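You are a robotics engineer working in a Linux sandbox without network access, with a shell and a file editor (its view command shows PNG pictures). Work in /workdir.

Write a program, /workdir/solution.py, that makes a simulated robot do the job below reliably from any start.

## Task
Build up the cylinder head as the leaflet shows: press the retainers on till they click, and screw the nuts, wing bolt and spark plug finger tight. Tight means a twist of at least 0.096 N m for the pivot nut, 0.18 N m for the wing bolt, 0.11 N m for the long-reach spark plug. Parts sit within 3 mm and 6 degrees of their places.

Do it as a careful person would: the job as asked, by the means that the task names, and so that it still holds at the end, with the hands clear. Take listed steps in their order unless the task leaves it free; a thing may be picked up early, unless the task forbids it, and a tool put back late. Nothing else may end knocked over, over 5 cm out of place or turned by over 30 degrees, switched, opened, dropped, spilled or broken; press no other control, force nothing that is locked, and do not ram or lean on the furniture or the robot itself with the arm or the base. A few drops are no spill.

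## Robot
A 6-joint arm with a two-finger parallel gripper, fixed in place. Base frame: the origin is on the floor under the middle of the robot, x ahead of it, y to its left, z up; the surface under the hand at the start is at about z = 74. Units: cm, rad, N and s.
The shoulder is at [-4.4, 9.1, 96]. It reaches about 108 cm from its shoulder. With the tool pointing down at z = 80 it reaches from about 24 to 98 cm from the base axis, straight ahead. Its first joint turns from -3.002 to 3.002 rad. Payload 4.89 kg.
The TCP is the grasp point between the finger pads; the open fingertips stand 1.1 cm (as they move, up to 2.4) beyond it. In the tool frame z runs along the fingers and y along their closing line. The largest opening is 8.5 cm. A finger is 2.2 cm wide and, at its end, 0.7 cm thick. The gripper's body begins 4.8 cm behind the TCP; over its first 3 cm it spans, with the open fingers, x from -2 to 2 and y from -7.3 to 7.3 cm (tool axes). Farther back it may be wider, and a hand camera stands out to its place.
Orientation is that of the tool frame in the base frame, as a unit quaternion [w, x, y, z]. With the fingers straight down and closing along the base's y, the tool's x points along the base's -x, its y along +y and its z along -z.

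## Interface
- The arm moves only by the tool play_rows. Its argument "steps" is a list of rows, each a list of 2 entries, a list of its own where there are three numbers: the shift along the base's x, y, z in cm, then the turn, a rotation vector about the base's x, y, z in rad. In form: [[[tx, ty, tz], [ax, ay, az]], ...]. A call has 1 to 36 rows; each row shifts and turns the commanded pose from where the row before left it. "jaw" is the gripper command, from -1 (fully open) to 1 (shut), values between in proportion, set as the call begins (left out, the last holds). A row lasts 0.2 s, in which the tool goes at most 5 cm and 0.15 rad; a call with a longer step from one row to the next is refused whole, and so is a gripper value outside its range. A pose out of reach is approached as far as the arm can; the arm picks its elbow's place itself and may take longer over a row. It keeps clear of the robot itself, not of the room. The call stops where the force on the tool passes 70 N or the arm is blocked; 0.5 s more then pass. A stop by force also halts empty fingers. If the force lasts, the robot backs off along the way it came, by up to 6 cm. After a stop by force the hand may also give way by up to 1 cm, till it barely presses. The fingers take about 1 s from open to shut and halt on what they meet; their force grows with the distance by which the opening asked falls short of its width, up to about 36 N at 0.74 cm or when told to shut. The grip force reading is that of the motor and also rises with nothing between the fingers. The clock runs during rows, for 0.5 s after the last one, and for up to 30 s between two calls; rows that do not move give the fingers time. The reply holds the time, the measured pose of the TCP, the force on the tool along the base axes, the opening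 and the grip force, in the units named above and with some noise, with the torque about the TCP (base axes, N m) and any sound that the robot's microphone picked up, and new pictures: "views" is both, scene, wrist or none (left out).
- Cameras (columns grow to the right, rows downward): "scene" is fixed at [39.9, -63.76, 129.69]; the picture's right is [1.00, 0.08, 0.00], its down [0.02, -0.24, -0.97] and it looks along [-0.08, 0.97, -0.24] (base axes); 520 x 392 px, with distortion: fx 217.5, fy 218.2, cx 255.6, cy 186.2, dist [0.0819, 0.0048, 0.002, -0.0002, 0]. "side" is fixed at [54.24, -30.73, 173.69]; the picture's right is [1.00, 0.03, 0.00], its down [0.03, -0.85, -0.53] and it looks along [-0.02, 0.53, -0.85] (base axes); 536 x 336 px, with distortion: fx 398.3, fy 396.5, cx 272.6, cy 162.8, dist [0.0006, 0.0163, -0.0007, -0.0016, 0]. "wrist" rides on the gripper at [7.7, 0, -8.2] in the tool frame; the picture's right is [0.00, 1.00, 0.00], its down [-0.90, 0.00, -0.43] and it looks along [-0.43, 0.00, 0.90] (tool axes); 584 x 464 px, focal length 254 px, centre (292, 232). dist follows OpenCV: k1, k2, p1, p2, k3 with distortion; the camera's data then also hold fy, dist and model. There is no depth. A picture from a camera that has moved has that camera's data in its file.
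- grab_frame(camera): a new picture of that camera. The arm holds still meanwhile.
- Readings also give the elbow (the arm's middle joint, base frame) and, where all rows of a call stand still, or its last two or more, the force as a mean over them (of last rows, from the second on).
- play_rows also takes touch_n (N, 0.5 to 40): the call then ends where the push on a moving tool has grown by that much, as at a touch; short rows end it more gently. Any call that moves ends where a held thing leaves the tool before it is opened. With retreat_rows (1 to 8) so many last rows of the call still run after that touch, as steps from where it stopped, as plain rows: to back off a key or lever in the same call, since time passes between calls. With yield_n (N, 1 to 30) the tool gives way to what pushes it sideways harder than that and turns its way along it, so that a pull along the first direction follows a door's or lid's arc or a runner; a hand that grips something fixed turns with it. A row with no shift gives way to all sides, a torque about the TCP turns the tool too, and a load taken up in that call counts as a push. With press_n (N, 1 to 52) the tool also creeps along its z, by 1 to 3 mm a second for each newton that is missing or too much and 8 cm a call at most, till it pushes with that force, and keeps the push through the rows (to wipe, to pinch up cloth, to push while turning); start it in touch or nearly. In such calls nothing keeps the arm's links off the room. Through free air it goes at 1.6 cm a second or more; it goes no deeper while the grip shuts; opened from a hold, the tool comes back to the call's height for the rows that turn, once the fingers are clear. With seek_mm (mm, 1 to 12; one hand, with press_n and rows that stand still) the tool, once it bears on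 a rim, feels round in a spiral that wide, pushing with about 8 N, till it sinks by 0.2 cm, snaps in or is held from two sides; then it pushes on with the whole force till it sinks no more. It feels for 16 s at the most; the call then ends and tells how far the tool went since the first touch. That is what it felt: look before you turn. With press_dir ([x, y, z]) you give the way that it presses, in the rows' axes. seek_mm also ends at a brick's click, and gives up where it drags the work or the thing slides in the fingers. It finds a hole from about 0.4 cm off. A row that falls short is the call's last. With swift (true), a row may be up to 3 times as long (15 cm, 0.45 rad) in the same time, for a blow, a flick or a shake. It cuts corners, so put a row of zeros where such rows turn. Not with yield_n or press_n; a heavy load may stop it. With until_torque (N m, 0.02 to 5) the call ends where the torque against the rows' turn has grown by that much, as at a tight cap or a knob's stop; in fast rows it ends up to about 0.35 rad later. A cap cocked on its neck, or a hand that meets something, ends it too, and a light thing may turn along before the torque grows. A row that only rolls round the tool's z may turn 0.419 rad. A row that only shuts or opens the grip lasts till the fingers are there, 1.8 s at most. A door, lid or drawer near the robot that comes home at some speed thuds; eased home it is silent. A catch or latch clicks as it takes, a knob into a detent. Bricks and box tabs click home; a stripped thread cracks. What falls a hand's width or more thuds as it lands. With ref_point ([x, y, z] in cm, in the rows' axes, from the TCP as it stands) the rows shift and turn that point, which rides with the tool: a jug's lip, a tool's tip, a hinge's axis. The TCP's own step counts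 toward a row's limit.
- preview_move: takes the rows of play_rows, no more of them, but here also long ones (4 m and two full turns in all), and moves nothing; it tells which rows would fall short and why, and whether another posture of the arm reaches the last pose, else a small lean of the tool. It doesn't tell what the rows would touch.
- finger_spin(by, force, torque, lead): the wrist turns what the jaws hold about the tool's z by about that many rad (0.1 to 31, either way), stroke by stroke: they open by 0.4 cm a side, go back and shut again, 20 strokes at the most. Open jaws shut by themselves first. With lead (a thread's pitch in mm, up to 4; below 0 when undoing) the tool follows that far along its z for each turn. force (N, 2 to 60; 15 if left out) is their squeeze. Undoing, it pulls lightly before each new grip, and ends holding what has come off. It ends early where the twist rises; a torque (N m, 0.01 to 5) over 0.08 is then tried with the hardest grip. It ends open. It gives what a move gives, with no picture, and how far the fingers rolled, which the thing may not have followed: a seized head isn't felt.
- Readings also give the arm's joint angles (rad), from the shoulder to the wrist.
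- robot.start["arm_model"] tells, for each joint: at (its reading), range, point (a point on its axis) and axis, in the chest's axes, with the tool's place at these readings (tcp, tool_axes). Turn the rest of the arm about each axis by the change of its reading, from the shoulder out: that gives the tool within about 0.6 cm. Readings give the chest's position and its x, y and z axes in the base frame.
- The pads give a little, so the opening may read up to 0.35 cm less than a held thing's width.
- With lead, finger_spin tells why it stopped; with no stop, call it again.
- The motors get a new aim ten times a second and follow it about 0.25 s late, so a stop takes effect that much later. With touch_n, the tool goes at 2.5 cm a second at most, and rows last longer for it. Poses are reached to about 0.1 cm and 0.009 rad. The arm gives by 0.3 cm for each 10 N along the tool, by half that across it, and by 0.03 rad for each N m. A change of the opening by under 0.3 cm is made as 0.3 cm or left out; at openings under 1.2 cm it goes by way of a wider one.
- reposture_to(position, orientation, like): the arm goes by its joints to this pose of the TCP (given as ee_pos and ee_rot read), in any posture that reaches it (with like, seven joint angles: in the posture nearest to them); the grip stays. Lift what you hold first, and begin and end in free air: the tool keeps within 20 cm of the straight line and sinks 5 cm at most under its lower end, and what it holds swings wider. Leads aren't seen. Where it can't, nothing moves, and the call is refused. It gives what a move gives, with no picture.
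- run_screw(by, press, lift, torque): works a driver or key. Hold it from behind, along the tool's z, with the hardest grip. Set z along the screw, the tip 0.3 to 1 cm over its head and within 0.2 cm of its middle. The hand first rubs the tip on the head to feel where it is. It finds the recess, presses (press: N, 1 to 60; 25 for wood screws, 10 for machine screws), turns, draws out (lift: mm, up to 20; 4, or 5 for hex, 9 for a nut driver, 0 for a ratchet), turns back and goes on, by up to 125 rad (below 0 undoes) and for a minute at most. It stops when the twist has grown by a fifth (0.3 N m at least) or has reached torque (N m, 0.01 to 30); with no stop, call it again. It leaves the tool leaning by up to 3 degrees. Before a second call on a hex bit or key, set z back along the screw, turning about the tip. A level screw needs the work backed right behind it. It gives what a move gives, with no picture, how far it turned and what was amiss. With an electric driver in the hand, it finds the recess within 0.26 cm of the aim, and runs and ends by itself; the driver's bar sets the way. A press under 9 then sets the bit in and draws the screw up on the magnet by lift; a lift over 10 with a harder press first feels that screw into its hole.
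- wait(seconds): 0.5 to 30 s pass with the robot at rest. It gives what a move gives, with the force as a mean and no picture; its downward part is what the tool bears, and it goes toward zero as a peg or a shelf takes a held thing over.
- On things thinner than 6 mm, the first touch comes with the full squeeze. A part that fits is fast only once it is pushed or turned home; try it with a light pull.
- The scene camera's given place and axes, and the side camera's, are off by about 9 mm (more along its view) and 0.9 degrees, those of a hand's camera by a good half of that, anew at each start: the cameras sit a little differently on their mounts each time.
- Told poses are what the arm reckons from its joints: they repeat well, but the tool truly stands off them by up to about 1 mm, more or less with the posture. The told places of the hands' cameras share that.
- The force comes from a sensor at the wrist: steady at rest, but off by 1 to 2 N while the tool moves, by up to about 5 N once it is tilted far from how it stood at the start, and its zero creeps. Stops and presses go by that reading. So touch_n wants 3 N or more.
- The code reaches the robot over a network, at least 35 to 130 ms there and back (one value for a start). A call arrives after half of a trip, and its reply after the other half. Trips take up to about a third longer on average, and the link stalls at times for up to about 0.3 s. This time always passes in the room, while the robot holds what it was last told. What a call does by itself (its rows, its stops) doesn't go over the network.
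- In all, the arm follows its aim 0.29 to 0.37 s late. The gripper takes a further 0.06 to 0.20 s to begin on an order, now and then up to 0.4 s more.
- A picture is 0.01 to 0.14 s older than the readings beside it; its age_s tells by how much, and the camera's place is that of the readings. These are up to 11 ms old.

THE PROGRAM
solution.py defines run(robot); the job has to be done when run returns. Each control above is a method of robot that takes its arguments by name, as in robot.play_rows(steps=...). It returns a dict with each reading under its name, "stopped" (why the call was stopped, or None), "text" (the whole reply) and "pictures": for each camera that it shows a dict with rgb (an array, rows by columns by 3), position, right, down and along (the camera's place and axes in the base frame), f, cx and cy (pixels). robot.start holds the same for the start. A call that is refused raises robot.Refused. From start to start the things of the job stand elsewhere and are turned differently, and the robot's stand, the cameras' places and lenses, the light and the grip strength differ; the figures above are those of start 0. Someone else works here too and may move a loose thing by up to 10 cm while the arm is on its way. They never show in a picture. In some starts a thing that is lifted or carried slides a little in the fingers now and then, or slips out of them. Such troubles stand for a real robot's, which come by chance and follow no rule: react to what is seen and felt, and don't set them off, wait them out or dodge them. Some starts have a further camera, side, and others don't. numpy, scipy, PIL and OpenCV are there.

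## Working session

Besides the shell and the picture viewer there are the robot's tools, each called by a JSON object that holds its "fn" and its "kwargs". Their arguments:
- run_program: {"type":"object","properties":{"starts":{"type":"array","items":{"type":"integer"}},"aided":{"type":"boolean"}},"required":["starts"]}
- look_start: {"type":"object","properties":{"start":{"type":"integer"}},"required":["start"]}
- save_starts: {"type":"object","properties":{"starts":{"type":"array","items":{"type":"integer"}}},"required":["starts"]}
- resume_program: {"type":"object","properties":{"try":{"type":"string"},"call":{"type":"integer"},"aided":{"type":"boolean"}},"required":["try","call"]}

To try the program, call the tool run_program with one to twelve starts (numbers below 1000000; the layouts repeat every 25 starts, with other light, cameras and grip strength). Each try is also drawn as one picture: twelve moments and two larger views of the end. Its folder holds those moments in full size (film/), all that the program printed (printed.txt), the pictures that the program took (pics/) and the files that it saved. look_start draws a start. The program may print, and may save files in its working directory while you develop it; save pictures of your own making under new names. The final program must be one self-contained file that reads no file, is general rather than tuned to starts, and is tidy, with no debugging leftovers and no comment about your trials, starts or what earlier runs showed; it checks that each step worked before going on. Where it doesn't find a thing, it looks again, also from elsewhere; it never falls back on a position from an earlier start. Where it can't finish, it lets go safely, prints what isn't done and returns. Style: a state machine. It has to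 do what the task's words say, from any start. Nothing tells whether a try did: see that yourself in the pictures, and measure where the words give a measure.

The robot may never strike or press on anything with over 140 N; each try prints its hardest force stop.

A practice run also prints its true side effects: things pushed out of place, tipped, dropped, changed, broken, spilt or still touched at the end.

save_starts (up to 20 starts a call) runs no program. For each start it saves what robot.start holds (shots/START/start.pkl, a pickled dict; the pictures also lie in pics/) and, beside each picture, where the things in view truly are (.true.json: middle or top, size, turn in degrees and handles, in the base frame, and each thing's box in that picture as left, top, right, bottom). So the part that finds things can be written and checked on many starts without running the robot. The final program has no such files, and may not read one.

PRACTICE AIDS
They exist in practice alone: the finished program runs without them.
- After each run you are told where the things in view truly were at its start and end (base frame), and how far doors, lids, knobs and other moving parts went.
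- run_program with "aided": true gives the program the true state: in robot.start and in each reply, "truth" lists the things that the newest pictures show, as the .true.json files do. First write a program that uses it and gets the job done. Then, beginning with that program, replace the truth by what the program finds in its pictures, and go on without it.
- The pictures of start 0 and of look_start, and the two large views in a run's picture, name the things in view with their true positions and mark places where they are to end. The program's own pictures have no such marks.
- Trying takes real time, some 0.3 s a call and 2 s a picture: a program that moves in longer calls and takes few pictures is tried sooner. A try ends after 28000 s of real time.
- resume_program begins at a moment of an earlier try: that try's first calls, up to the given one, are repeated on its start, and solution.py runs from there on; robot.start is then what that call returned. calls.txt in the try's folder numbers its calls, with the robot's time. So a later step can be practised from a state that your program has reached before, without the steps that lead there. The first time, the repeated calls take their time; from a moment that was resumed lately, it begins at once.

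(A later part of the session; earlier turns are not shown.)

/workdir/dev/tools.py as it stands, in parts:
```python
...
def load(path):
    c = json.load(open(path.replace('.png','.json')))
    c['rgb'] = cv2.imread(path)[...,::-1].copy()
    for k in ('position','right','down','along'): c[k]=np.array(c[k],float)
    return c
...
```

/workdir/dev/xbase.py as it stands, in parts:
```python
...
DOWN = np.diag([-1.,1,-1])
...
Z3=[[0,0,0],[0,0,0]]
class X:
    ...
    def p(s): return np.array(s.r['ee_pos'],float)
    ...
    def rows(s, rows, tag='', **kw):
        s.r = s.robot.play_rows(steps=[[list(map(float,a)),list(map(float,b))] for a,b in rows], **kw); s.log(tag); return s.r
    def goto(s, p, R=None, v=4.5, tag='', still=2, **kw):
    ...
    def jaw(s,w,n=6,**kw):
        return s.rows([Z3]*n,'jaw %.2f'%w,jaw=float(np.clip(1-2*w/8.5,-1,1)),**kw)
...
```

View /tmp/a.png

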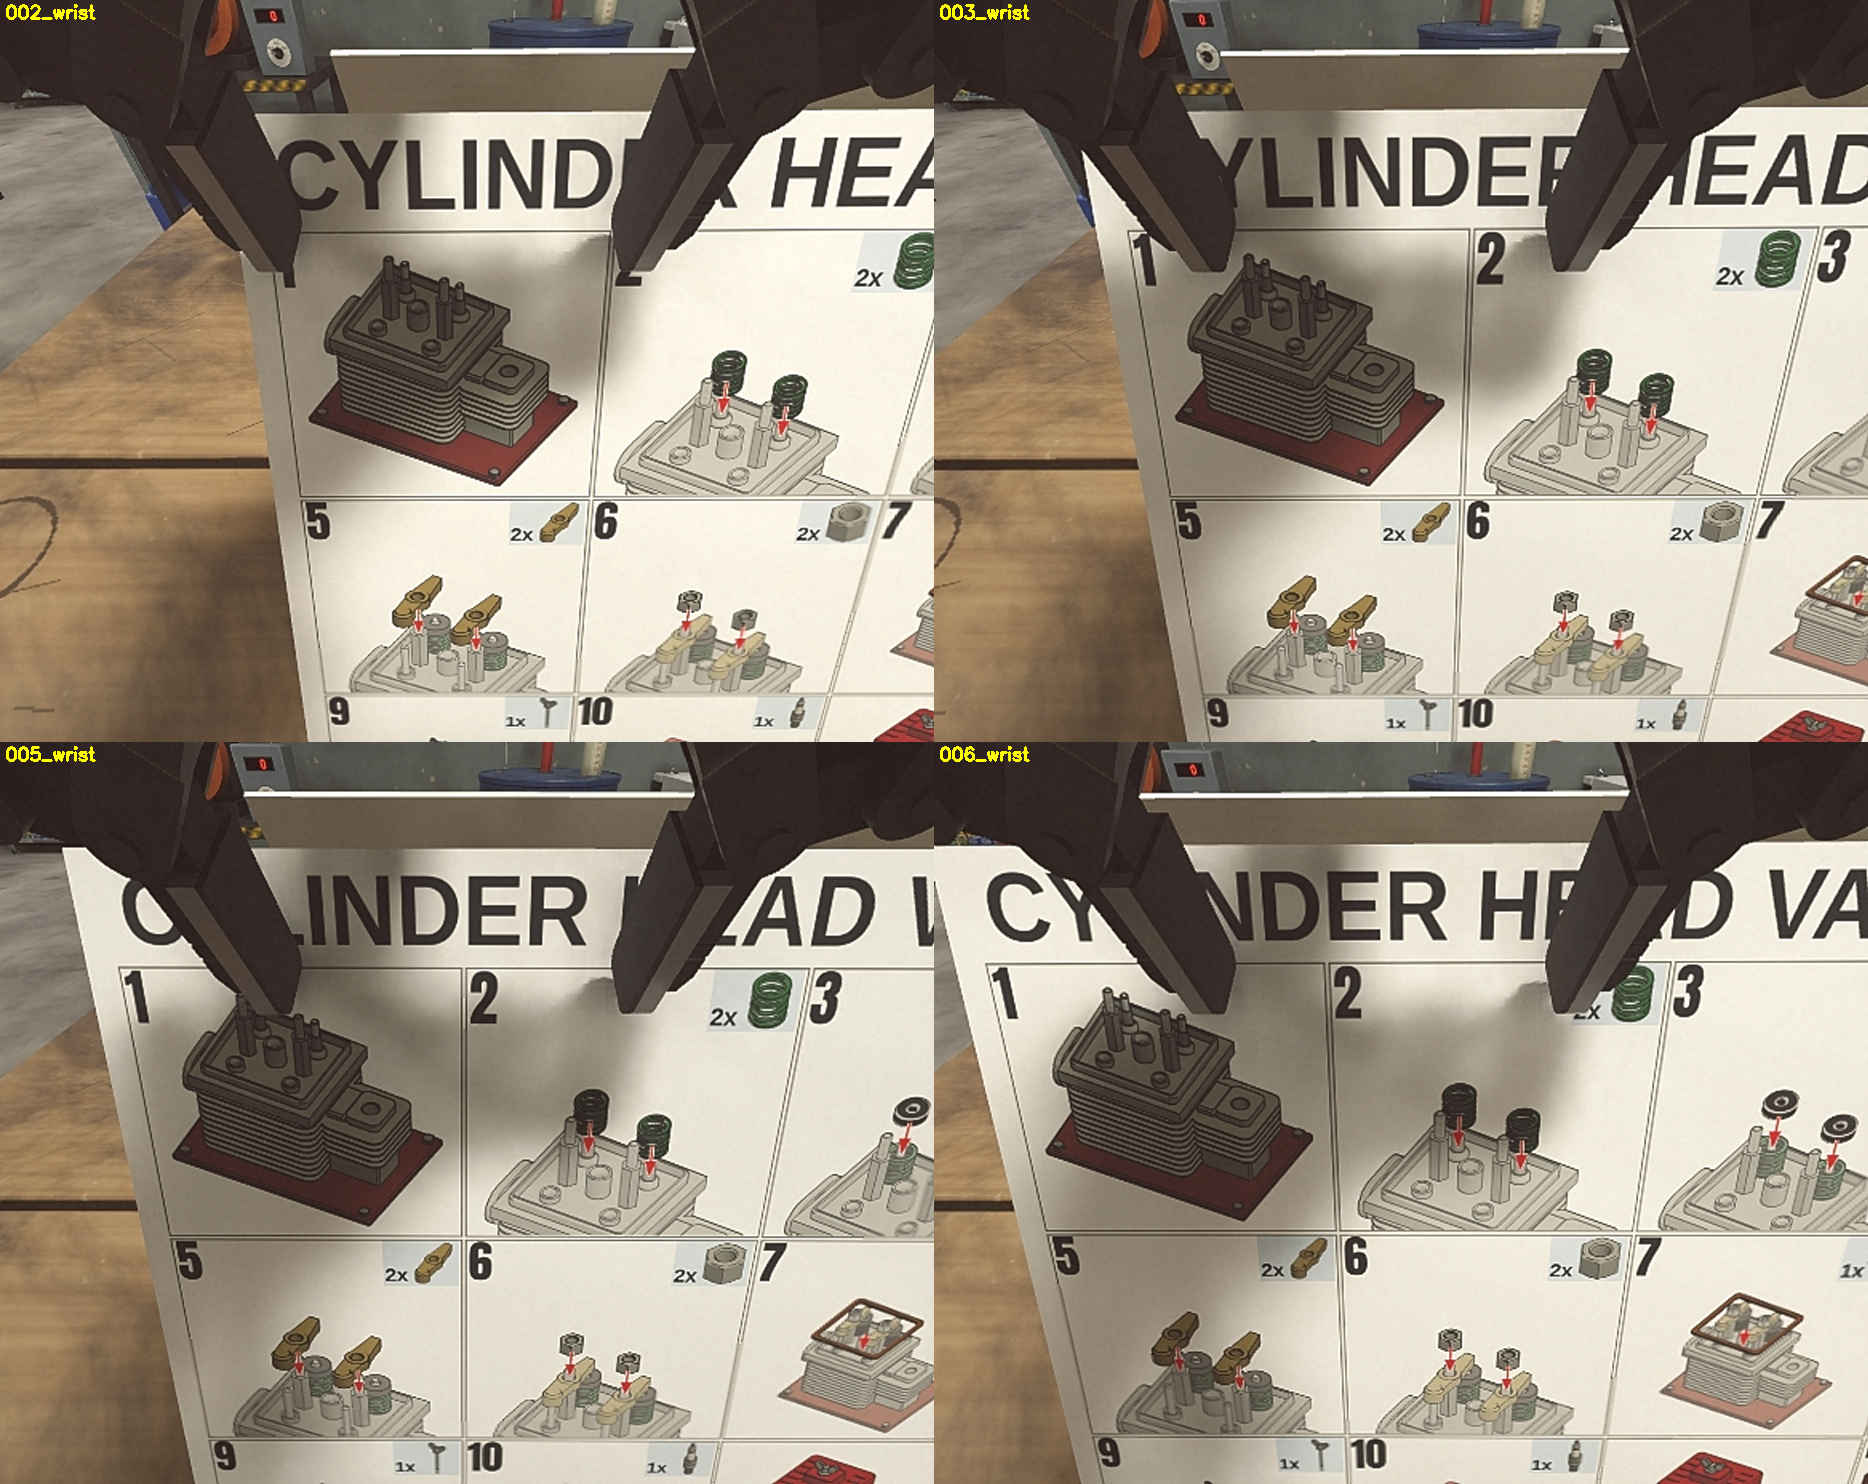

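View /tmp/b.png

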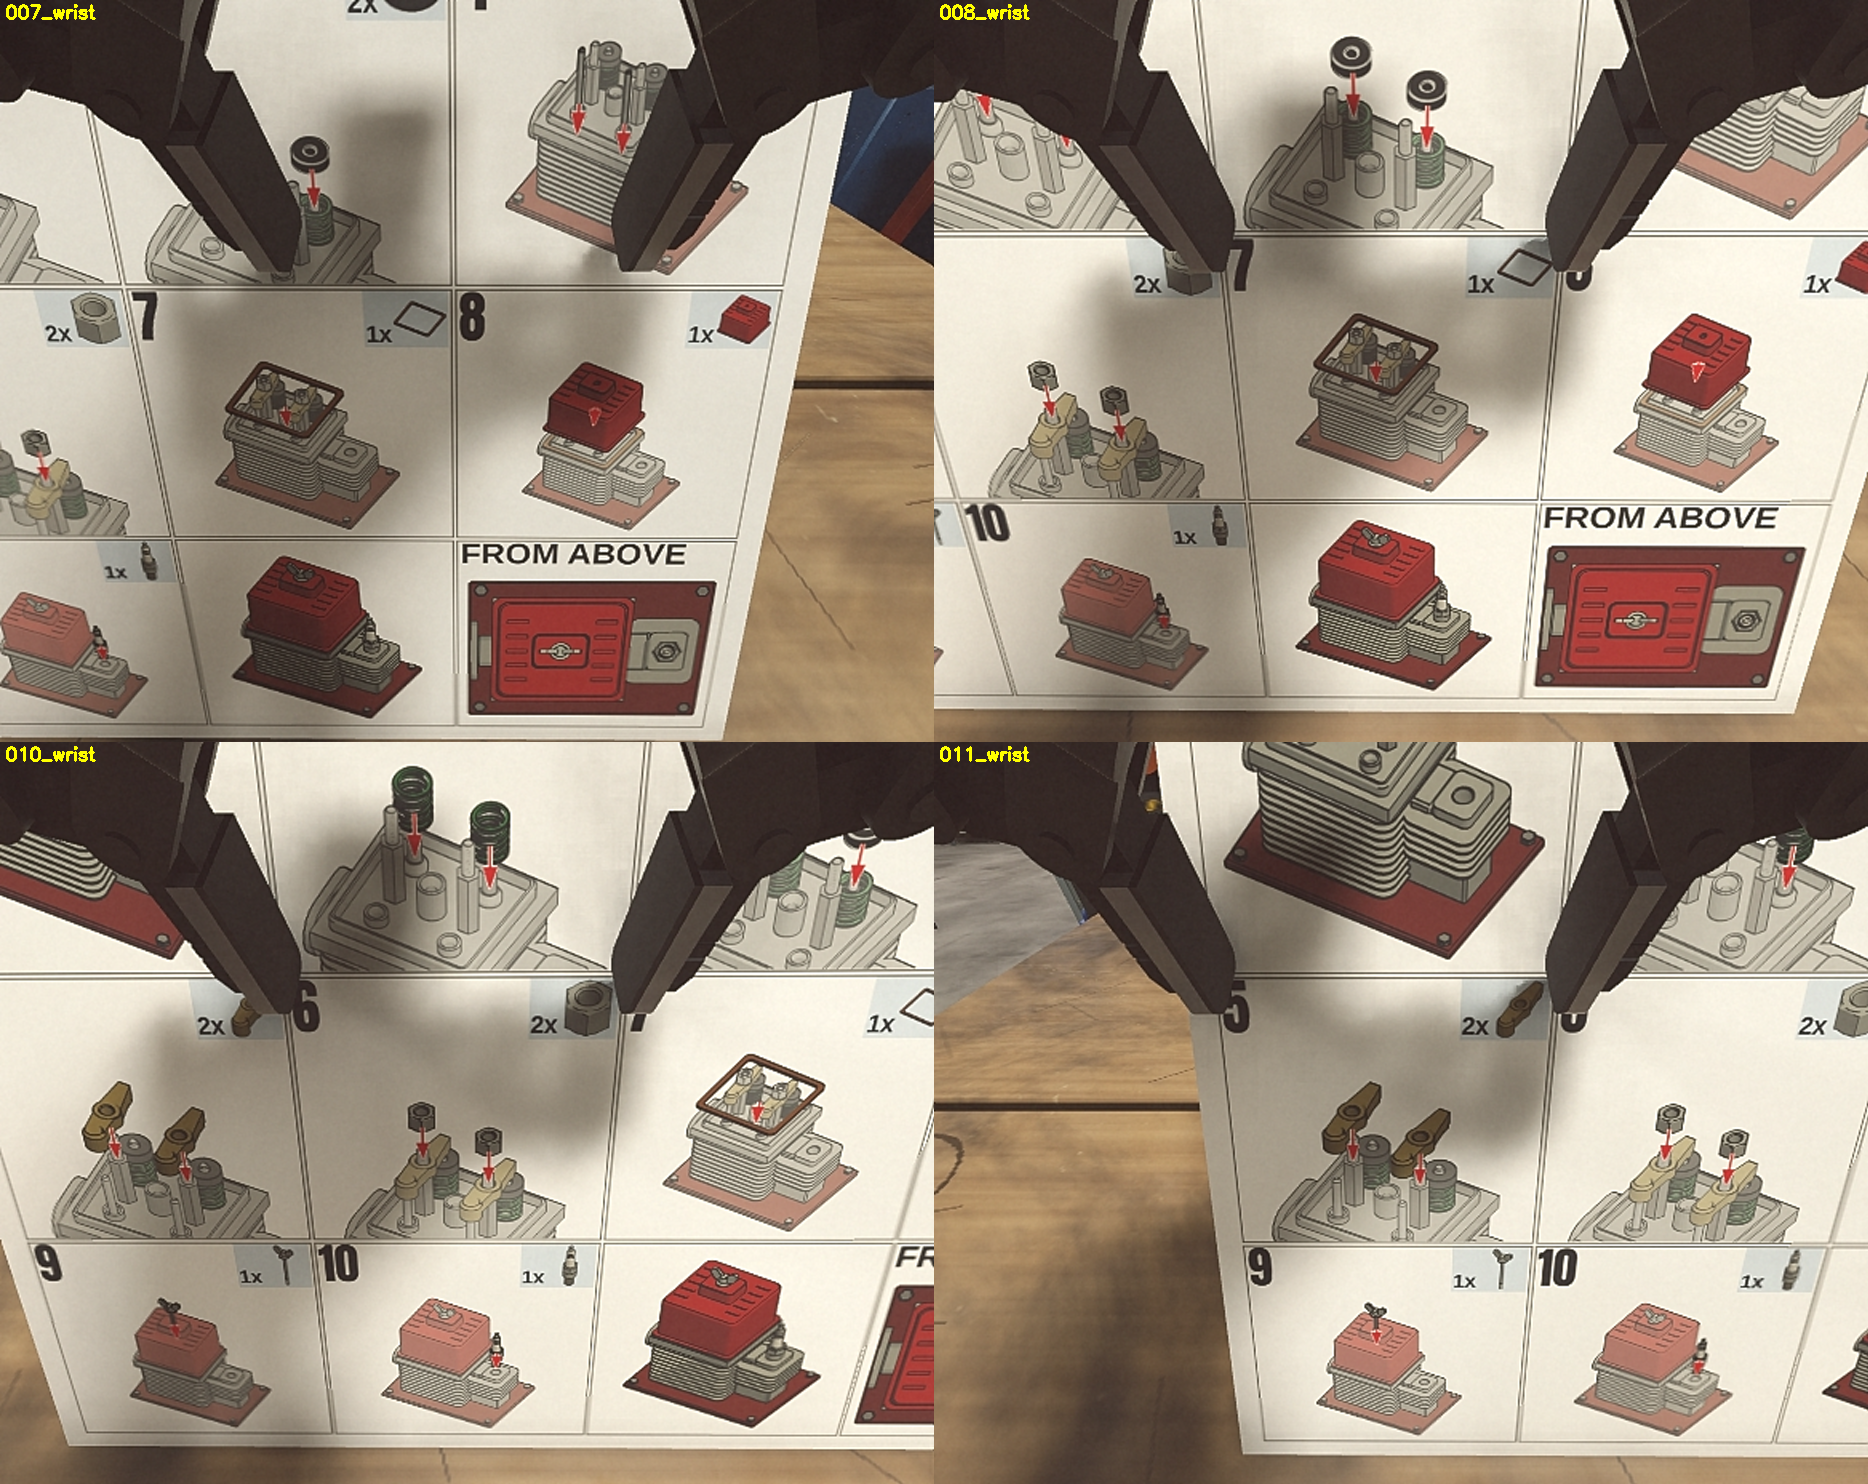

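View /tmp/d.png

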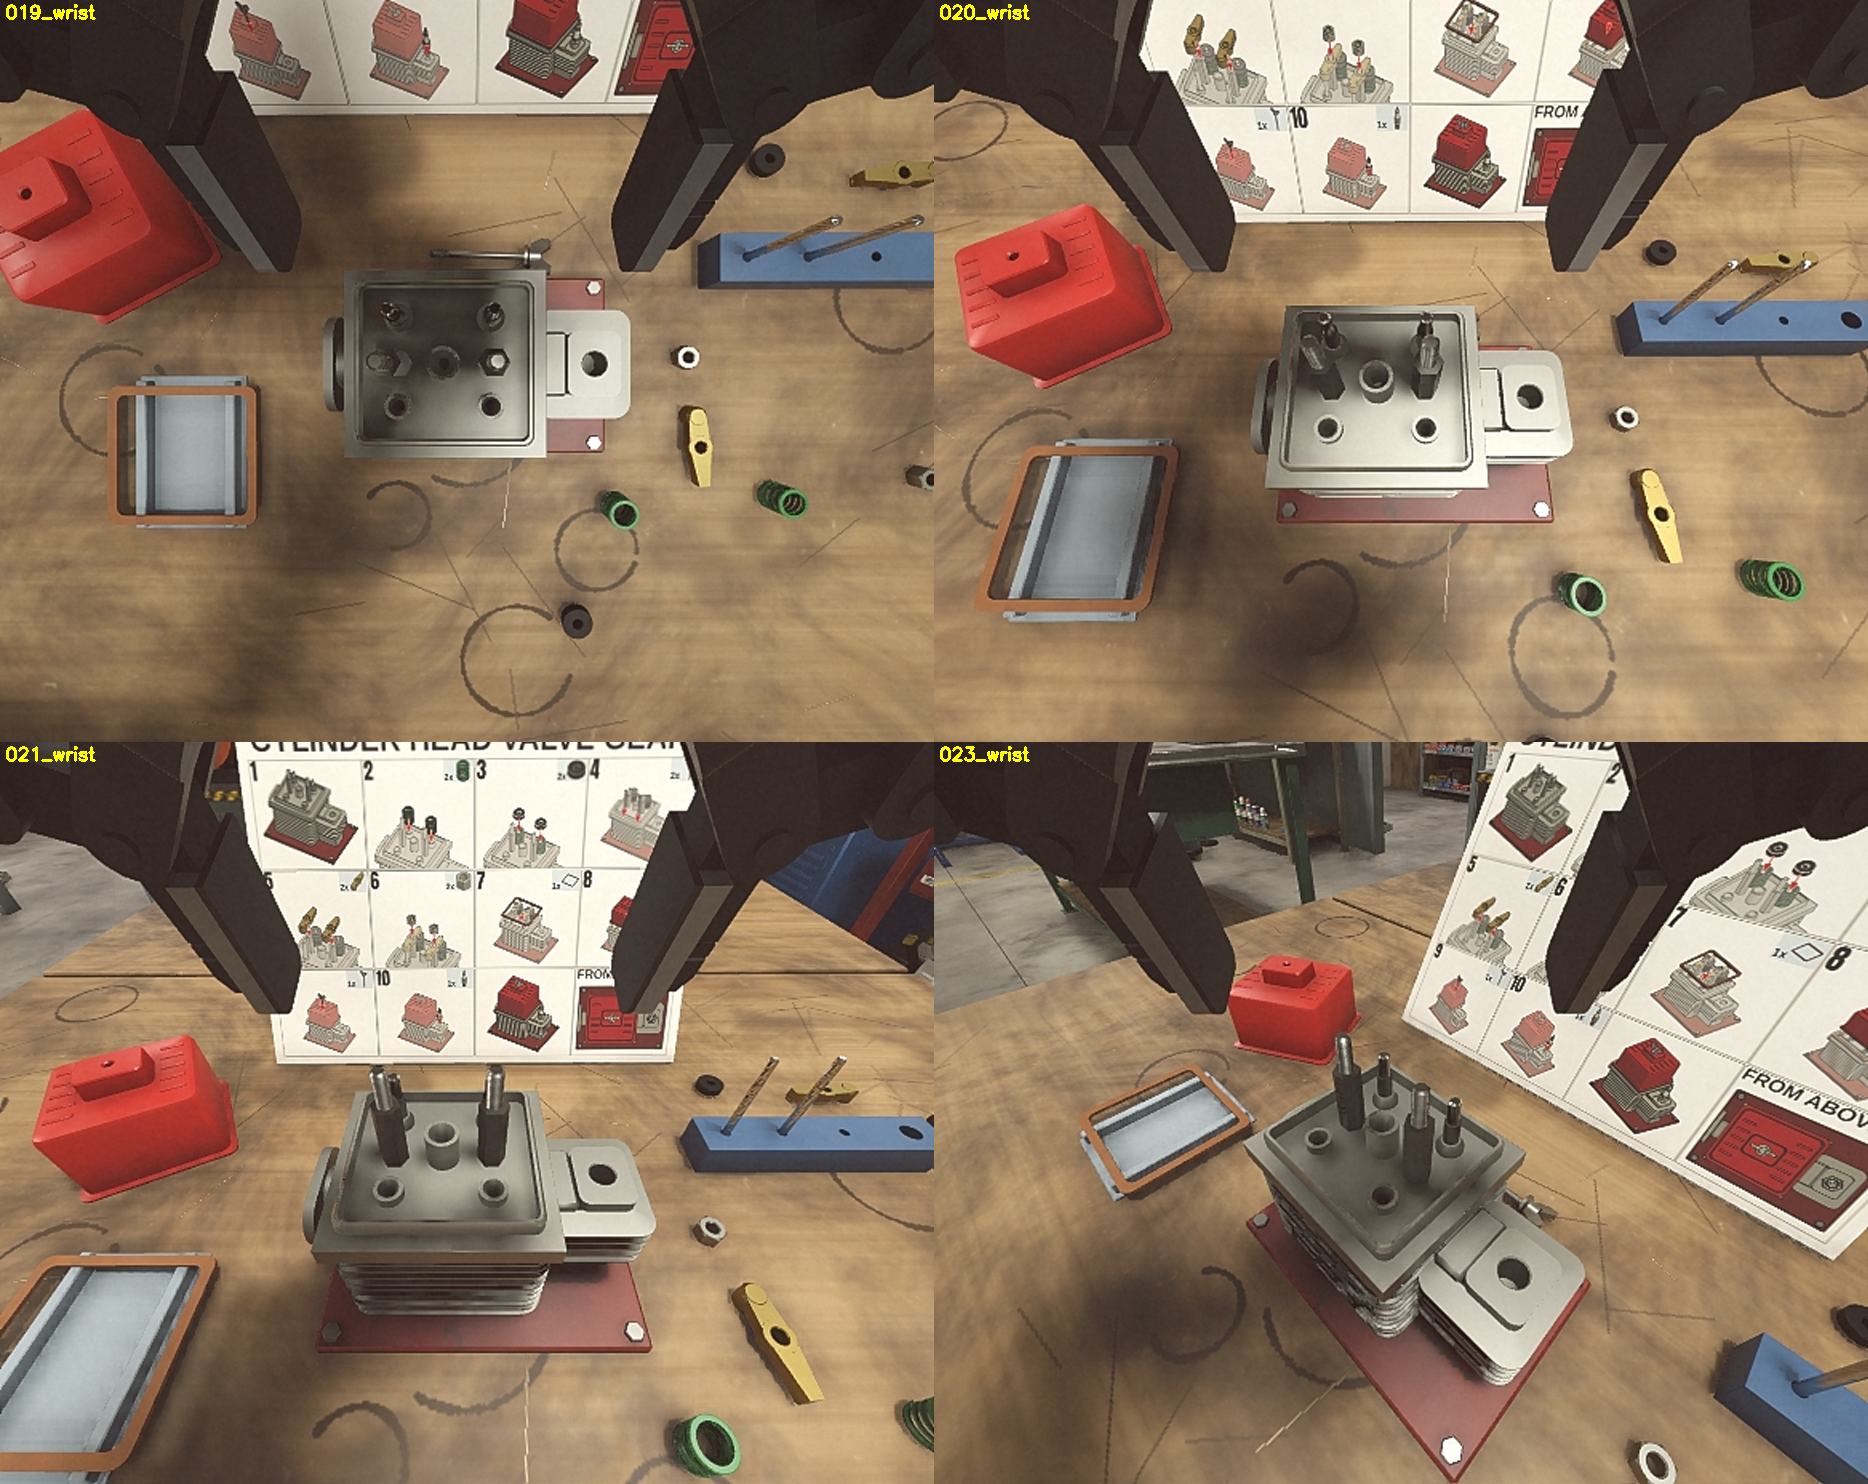

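```bash
cd /workdir; cat > dev/ba.py <<'EOF'
import sys; sys.path.insert(0,'dev')
from tools import *
from scipy.spatial.transform import Rotation as Rot
from scipy.optimize import least_squares
def camR(c):
    M=np.array([c['right'],c['down'],c['along']]).T
    u,_,vt=np.linalg.svd(M); return u@vt
def corrected(c,x):
    R=camR(c); d=dict(c)
    d['position']=c['position']+R@x[:3]
    R2=R@Rot.from_rotvec(x[3:6]).as_matrix()
    d['right'],d['down'],d['along']=R2.T
    if len(x)>6: d['f']=c['f']*(1+x[6])
    return d
def rays(c,uv,k1=0):
    n=(uv-[c['cx']-0.5,c['cy']-0.5])/c['f']
    n=n*(1+k1*(n**2).sum(1,keepdims=True))
    d=c['along']+n[:,:1]*c['right']+n[:,1:]*c['down']
    return d/np.linalg.norm(d,axis=1,keepdims=True)
def epi(a,b,ua,ub,k1=0):
    ra,rb=rays(a,ua,k1),rays(b,ub,k1)
    t=b['position']-a['position']; t/=np.linalg.norm(t)
    na=np.cross(t,ra); nb=np.cross(t,rb)
    return 254*(na*rb).sum(1)/np.sqrt((na**2).sum(1)+(nb**2).sum(1))
def calib(paths,extra=False):
    C=[load(p) for p in paths]
    sift=cv2.SIFT_create(contrastThreshold=0.015,enable_precise_upscale=True)
    F=[]
    for c in C:
        g=cv2.cvtColor(c['rgb'],cv2.COLOR_RGB2GRAY)
        m=np.full(g.shape,255,np.uint8); m[285:,:215]=0; m[285:,370:]=0
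        k,d=sift.detectAndCompute(g,m); F.append((np.array([p.pt for p in k]),d))
    M=[]
    bf=cv2.BFMatcher()
    for i in range(len(C)):
        for j in range(i):
            if np.linalg.norm(C[i]['position']-C[j]['position'])<3: continue
            m=[a for a,b in bf.knnMatch(F[i][1],F[j][1],k=2) if a.distance<0.7*b.distance]
            if len(m)<8: continue
            ua=F[i][0][[a.queryIdx for a in m]]; ub=F[j][0][[a.trainIdx for a in m]]
            ok=abs(epi(C[i],C[j],ua,ub))<10
            if ok.sum()>8: M.append((i,j,ua[ok],ub[ok]))
    def res(x):
        D=[corrected(c,x) for c in C]
        return np.concatenate([epi(D[i],D[j],a,b,x[7] if len(x)>7 else 0) for i,j,a,b in M])
    x=np.zeros(8 if extra else 6)
    for s in (3,1,0.4):
        r=least_squares(res,x,loss='cauchy',f_scale=s,x_scale=[1,1,1,.02,.02,.02,.01,.01][:len(x)]); x=r.x
    e=res(x)
    print(len(M),len(e),np.round(x,4),'med',np.median(abs(e)),'before',np.median(abs(res(x*0))))
    return x
if __name__=='__main__':
    P=sorted(glob.glob(sys.argv[1]+'/pics/*wrist.png'))
    calib(P); calib(P,True); calib(P[13:]); calib(P[13:],True)
EOF
python3 dev/ba.py runs/005_start1; python3 -c "import cv2,scipy,numpy;print(cv2.__version__,scipy.__version__,numpy.__version__)"; python3 -c "import torch" ; python3 -c "import sklearn"; which gcc g++ cc
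```

```text
129 4285 [-3.824e-01 -2.573e-01  7.706e-01  8.800e-03  7.000e-03  1.000e-04] med 0.18603044071609412 before 0.7746445578349483
129 4285 [-3.820e-01 -2.603e-01  7.652e-01  8.700e-03  6.900e-03  1.000e-04
  4.000e-04  1.000e-04] med 0.18747473995413672 before 0.7746445578349483
33 1128 [-0.3517 -0.2442  1.1762  0.0086  0.006   0.0013] med 0.16399382996926756 before 1.015451956660264
33 1128 [-4.0860e-01 -2.9900e-01 -1.7754e+00  7.3000e-03  6.7000e-03  1.2000e-03
  4.1200e-02 -2.8000e-02] med 0.16316038267350075 before 1.015451956660264
4.12.0 1.16.1 2.3.5Traceback (most recent call last):
  File "<string>", line 1, in <module>
    import torch
ModuleNotFoundError: No module named 'torch'
Traceback (most recent call last):
  File "<string>", line 1, in <module>
    import sklearn
ModuleNotFoundError: No module named 'sklearn'
which: no gcc in (/usr/local/sbin:/usr/local/bin:/usr/sbin:/usr/bin:/sbin:/bin)
which: no g++ in (/usr/local/sbin:/usr/local/bin:/usr/sbin:/usr/bin:/sbin:/bin)
which: no cc in (/usr/local/sbin:/usr/local/bin:/usr/sbin:/usr/bin:/sbin:/bin)
```

View /tmp/e.png

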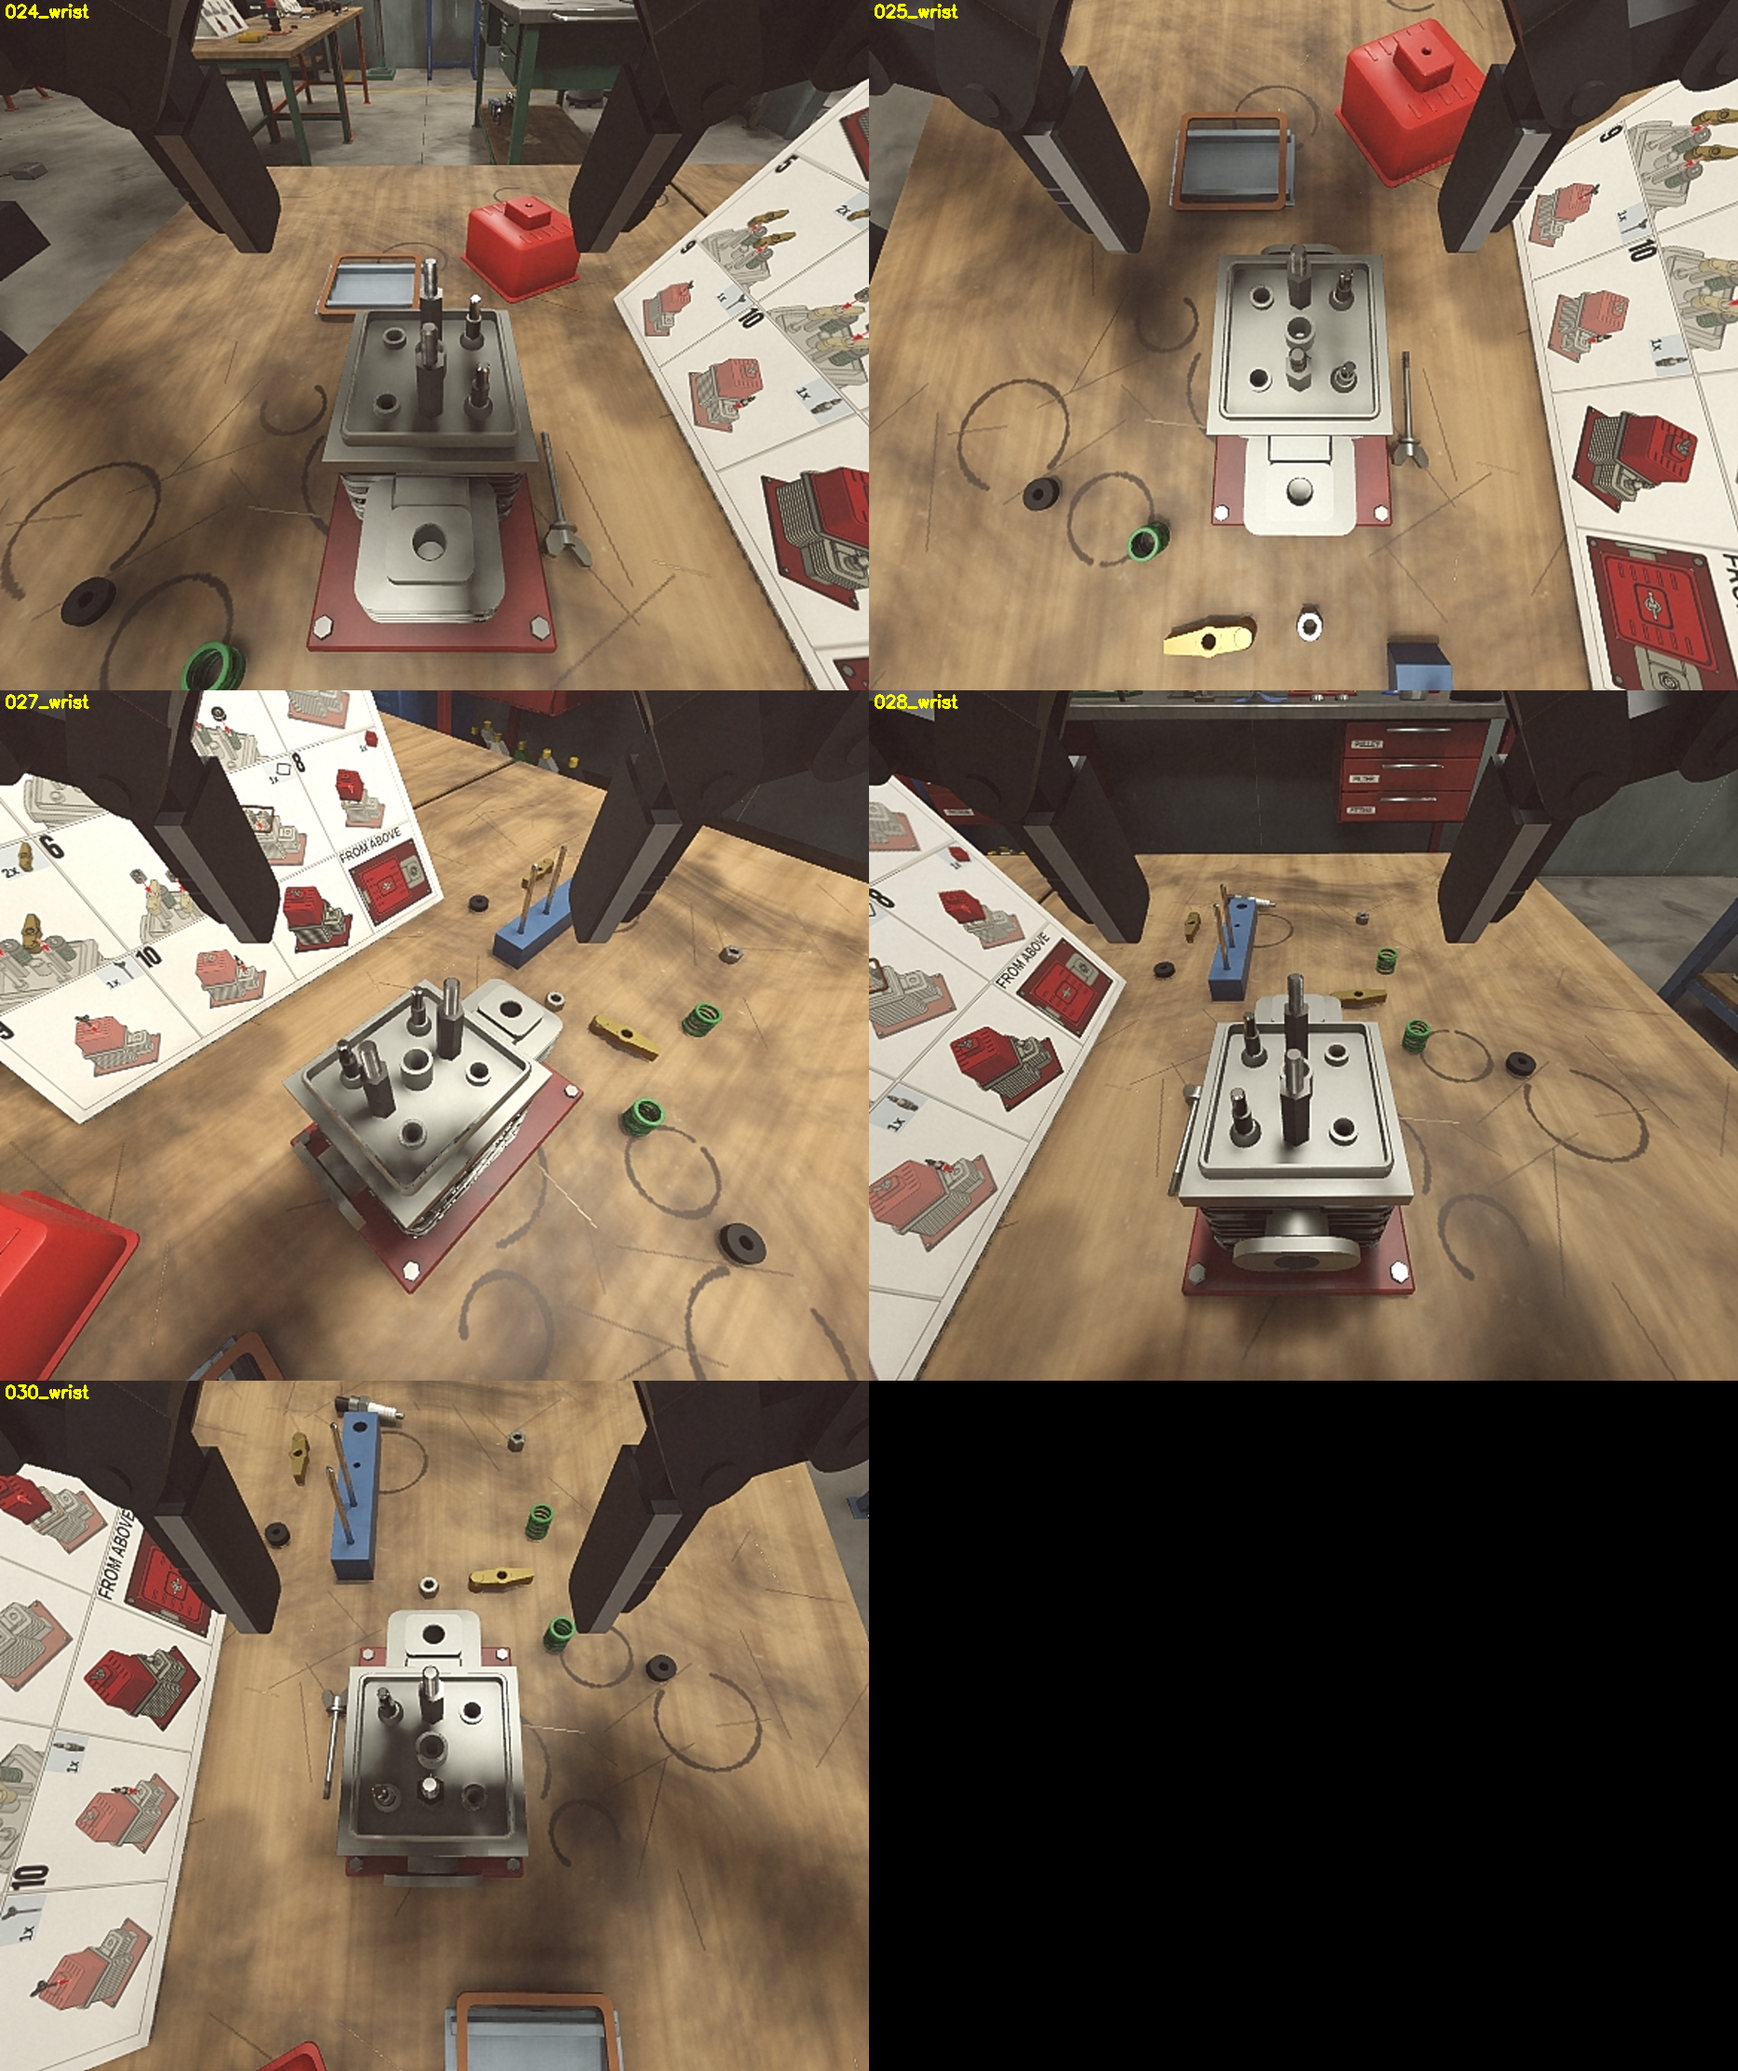

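```bash
cd /workdir; cat > dev/m1.py <<'EOF'
from ba import *
x=np.array([-0.3824,-0.2573,0.7706,0.0088,0.0070,0.0001])
C={n:corrected(load(f'runs/005_start1/pics/{n:03d}_wrist.png'),x) for n in (19,20,21,23,24,25,27,28,30)}
off={19:(0,0),20:(934,0),21:(0,742),23:(934,742)}
def o(n,X,Y):
    if n in off: a,b=off[n]; return (C[n],584-(X-a)/1.6,464-(Y-b)/1.6)
    k=1868/1762; X*=k;Y*=k
    a,b={24:(0,0),25:(934,0),27:(0,742),28:(934,742),30:(0,1484)}[n]
    return (C[n],584-(X-a)/1.6,464-(Y-b)/1.6)
pts={
'deck near left':[(19,345,458),(21,312,1249),(23,1246,1146)],
'deck near right':[(19,546,457),(21,565,1249),(23,1387,1294),(24,328,467)],
'deck far right':[(19,545,270),(21,541,1092),(23,1525,1146),(24,545,467)],
'sock L':[(19,397,405),(21,387,1189),(23,1318,1137),(28,1362,1145)],
'sock R':[(19,491,405),(21,493,1189),(23,1384,1195),(28,1355,1067)],
'post':[(19,443,361),(21,441,1134),(23,1381,1122),(27,422,1074)],
'stud L':[(19,378,361),(21,378,1072),(23,1342,1040),(28,1312,1070)],
'stud R':[(19,496,360),(21,495,1072),(23,1421,1089),(28,1313,992)],
'valve L':[(19,390,311),(23,1383,1057),(24,482,303),(28,1255,1109)],
'valve R':[(19,493,310),(23,1455,1102),(24,488,372),(28,1267,1033)],
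'plug':[(19,594,361),(21,602,1174),(23,1514,1273),(24,435,546)],
'bolt NL':[(20,1288,510),(21,333,1331),(23,1260,1220),(28,1419,1289)],
'bolt NR':[(19,594,442),(20,1542,510),(21,635,1331),(23,1452,1448),(24,327,635)],
'bolt FR':[(19,594,287),(24,547,635),(25,1401,520)],
'plate NL':[(21,317,1349),(20,1278,521),(28,1434,1310)],
'plate NR':[(21,651,1349),(20,1552,521),(24,311,656)],
'rod1 top':[(19,837,220),(20,1733,265),(21,775,1060),(30,334,1489)],
'rod1 hole':[(19,749,257),(20,1664,321),(21,727,1132),(30,355,1563)],
'rack small':[(19,877,257),(20,1784,321),(21,845,1132),(30,361,1486)],
'rack big':[(20,1851,320),(21,911,1132),(30,365,1447)],
'cover hole':[(19,25,193),(20,1012,256),(21,109,1063),(23,1286,963),(25,1446,52)],
'retainer':[(19,577,624),(24,88,607),(27,753,1258),(28,1541,1077)],
'nut':[(19,688,357),(20,1626,416),(25,1327,635),(30,434,1606)],
}
for k,v in pts.items():
    P,e=tri([o(*a) for a in v]); print(k,np.round(P,2),np.round(np.abs(e).max(),1))
EOF
PYTHONPATH=dev python3 dev/m1.py
```

```text
Traceback (most recent call last):
  File "/workdir/dev/m1.py", line 1, in <module>
    from ba import *
  File "/workdir/dev/ba.py", line 2, in <module>
    from tools import *
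  File "/workdir/dev/tools.py", line 1, in <module>
    import numpy as np, cv2, json, glob, pickle
ModuleNotFoundError: No module named 'cv2'
```

```bash
cd /workdir; echo $PYTHONPATH; python3 dev/m1.py
```

```text
deck near left [ 65.75 -14.22  83.88] 1.6
deck near right [ 65.79 -25.72  83.96] 1.8
deck far right [ 76.34 -25.68  84.2 ] 2.8
sock L [ 68.72 -17.25  84.52] 0.4
sock R [ 68.74 -22.5   84.49] 0.5
post [ 71.1  -19.91  85.96] 0.9
stud L [ 71.06 -17.39  89.96] 0.8
stud R [ 71.1  -22.48  89.98] 0.5
valve L [ 73.62 -17.37  87.48] 1.2
valve R [ 73.64 -22.46  87.38] 0.9
plug [ 71.12 -28.87  82.45] 1.3
bolt NL [ 64.98 -13.15  75.18] 0.6
bolt NR [ 65.02 -31.1   75.2 ] 0.7
bolt FR [ 77.18 -31.07  75.24] 0.5
plate NL [ 64.21 -12.25  74.53] 0.6
plate NR [ 64.2  -31.95  74.65] 0.6
rod1 top [ 79.   -41.84  84.39] 0.6
rod1 hole [ 79.07 -41.93  77.04] 0.3
rack small [ 79.09 -51.39  76.96] 0.5
rack big [ 79.06 -56.58  77.01] 0.3
cover hole [81.58  6.07 82.31] 0.7
retainer [ 50.78 -29.8   75.03] 1.1
nut [ 71.72 -38.31  75.48] 0.8
```

```bash
cd /workdir
cat > dev/x2.py <<'EOF'
def run(robot):
    x=X(robot)
    c=robot.start['pictures']['side']
    P=c['position']+c['along']*48+c['right']*12
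    def frame(xx,zz): 
        xx=np.array(xx);zz=np.array(zz); return np.array([xx,np.cross(zz,xx),zz]).T
    x.goto([60,20,125])
    R1=frame(-c['along'],c['right'])
    x.goto(P,R1,views='both'); robot.grab_frame(camera='side')
    for w in (5,3,1.5,0):
        x.jaw(w,views='wrist'); robot.grab_frame(camera='side')
    R2=frame(-c['down'],c['right'])
    x.goto(P,R2); robot.grab_frame(camera='side')
    x.jaw(8.5); robot.grab_frame(camera='side')
    x.goto([55,5,110],DOWN)
    x.goto([50,5,80],DOWN)
    for w in (8.5,7,5,4,3,2,1,0):
        x.jaw(w)
        x.goto([50,5,77.2],DOWN)
        x.rows([[[0,0,-0.1],[0,0,0]]]*30,'touch',touch_n=4)
        x.rows([Z3]*3,'still')
        x.goto([50,5,79],DOWN)
EOF
cat dev/xbase.py dev/x2.py > solution.py
```

```text
(no output)
```

{"fn": "run_program", "kwargs": {"starts": [0], "aided": true}}

```text
start 0: the program ran to its end; ended at 111 s after 57 calls; force stops 0; side effects: none; picture: runs/006_start0/film.png
truly, at the start (base frame, cm): green valve spring middle [75.7, 4.5, 75.2], turned 123.0 degrees; push rod middle [75.0, 29.7, 79.2], turned -45.0 degrees; rocker arm middle [62.8, 48.8, 74.7], turned -51.0 degrees; green valve spring middle [35.9, 28.8, 75.2], turned -144.0 degrees; push rod middle [78.1, 26.5, 79.2], turned -45.0 degrees; rocker arm middle [68.6, 42.4, 74.7], turned 113.0 degrees; cork cover gasket middle [33.3, 50.0, 75.5], turned -46.0 degrees; red rocker cover middle [39.6, 67.1, 78.0], turned 28.0 degrees; spring retainer middle [66.8, 20.0, 74.5], turned -3.0 degrees; pivot nut middle [68.6, 26.3, 74.6], turned 177.0 degrees; spring retainer middle [65.8, 30.2, 74.5], turned -15.0 degrees; pivot nut middle [72.4, 22.2, 74.6], turned -101.0 degrees; wing bolt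 middle [90.0, 22.8, 74.7], turned 177.0 degrees; long-reach spark plug middle [81.7, 6.2, 75.0], turned -138.0 degrees
truly, at the end (base frame, cm): green valve spring middle [75.7, 4.5, 75.2], turned 123.0 degrees; push rod middle [75.0, 29.7, 79.2], turned -45.0 degrees; green valve spring middle [35.9, 28.8, 75.2], turned -144.0 degrees; push rod middle [78.1, 26.5, 79.2], turned -45.0 degrees; rocker arm middle [68.6, 42.4, 74.7], turned 113.0 degrees; cork cover gasket middle [33.3, 50.0, 75.5], turned -46.0 degrees; red rocker cover middle [39.6, 67.1, 78.0], turned 28.0 degrees; spring retainer middle [66.8, 20.0, 74.5], turned -3.0 degrees; pivot nut middle [68.6, 26.3, 74.6], turned 177.0 degrees; spring retainer middle [65.8, 30.2, 74.5], turned -15.0 degrees; pivot nut middle [72.4, 22.2, 74.6], turned -101.0 degrees; wing bolt middle [90.0, 22.8, 74.7], turned 177.0 degrees; long-reach spark plug middle [81.7, 6.2, 75.0], turned -138.0 degrees
0.002, 1.0, 0.002] | wrist_force: [-0.2, 0.0, 0.7] | mean force: [0.16, -0.03, 0.16] | torque: [0.01, -0.03, 0.02] | width: 1.03 | gripper_force: 0.0 | STOP None
touch t: 98.7 | ee_pos: [50.08, 4.89, 76.45] | ee_rot: [-0.002, 0.001, 1.0, 0.002] | wrist_force: [0.0, -0.2, 0.9] | torque: [0.03, 0.02, 0.03] | width: 1.03 | gripper_force: 0.0 | stopped in row 11: the force on the tool changed by as much as was asked; the commanded pose now lies on the row's line, as far along as the tool got | STOP stopped in row 11: the force on the tool changed by as much as was asked; the commanded pose now lies on the row's line, as far along as the tool got
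still t: 100.1 | ee_pos: [50.08, 4.89, 76.45] | ee_rot: [-0.002, 0.001, 1.0, 0.002] | wrist_force: [0.2, -0.1, 1.0] | mean force: [0.09, -0.23, 0.8] | torque: [0.02, 0.03, 0.02] | width: 1.03 | gripper_force: 0.0 | STOP None
 t: 101.5 | ee_pos: [50.02, 5.07, 78.98] | ee_rot: [0.003, 0.002, 1.0, -0.002] | wrist_force: [-0.2, -0.2, -1.1] | mean force: [-0.25, -0.26, -0.51] | torque: [0.03, -0.03, -0.01] | width: 1.03 | gripper_force: 0.3 | STOP None
jaw 0.00 t: 103.8 | ee_pos: [50.03, 5.07, 78.98] | ee_rot: [0.003, 0.002, 1.0, -0.002] | wrist_force: [-0.2, -0.2, -1.0] | mean force: [-0.07, -0.26, -0.94] | torque: [0.03, -0.03, 0.0] | width: 0.0 | gripper_force: 26.4 | STOP None
 t: 105.2 | ee_pos: [49.93, 4.98, 77.21] | ee_rot: [-0.002, -0.002, 1.0, 0.002] | wrist_force: [0.0, 0.2, 0.6] | mean force: [0.02, 0.18, 0.14] | torque: [-0.04, 0.01, 0.02] | width: 0.0 | gripper_force: 26.5 | STOP None
touch t: 107.9 | ee_pos: [49.97, 4.96, 76.41] | ee_rot: [-0.002, -0.002, 1.0, 0.002] | wrist_force: [-0.2, 0.0, 0.7] | torque: [0.0, -0.02, 0.03] | width: 0.0 | gripper_force: 25.6 | stopped in row 11: the force on the tool changed by as much as was asked; the commanded pose now lies on the row's line, as far along as the tool got | STOP stopped in row 11: the force on the tool changed by as much as was asked; the commanded pose now lies on the row's line, as far along as the tool got
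still t: 109.3 | ee_pos: [49.97, 4.96, 76.41] | ee_rot: [-0.002, -0.002, 1.0, 0.002] | wrist_force: [-0.2, 0.1, 0.5] | mean force: [-0.24, 0.08, 0.72] | torque: [-0.01, -0.03, 0.02] | width: 0.0 | gripper_force: 26.4 | STOP None
 t: 110.7 | ee_pos: [49.98, 5.09, 79.0] | ee_rot: [0.003, -0.004, 1.0, -0.002] | wrist_force: [0.0, -0.3, -0.7] | mean force: [-0.45, -0.12, -0.32] | torque: [0.04, 0.01, -0.01] | width: 0.0 | gripper_force: 26.0 | STOP None
```

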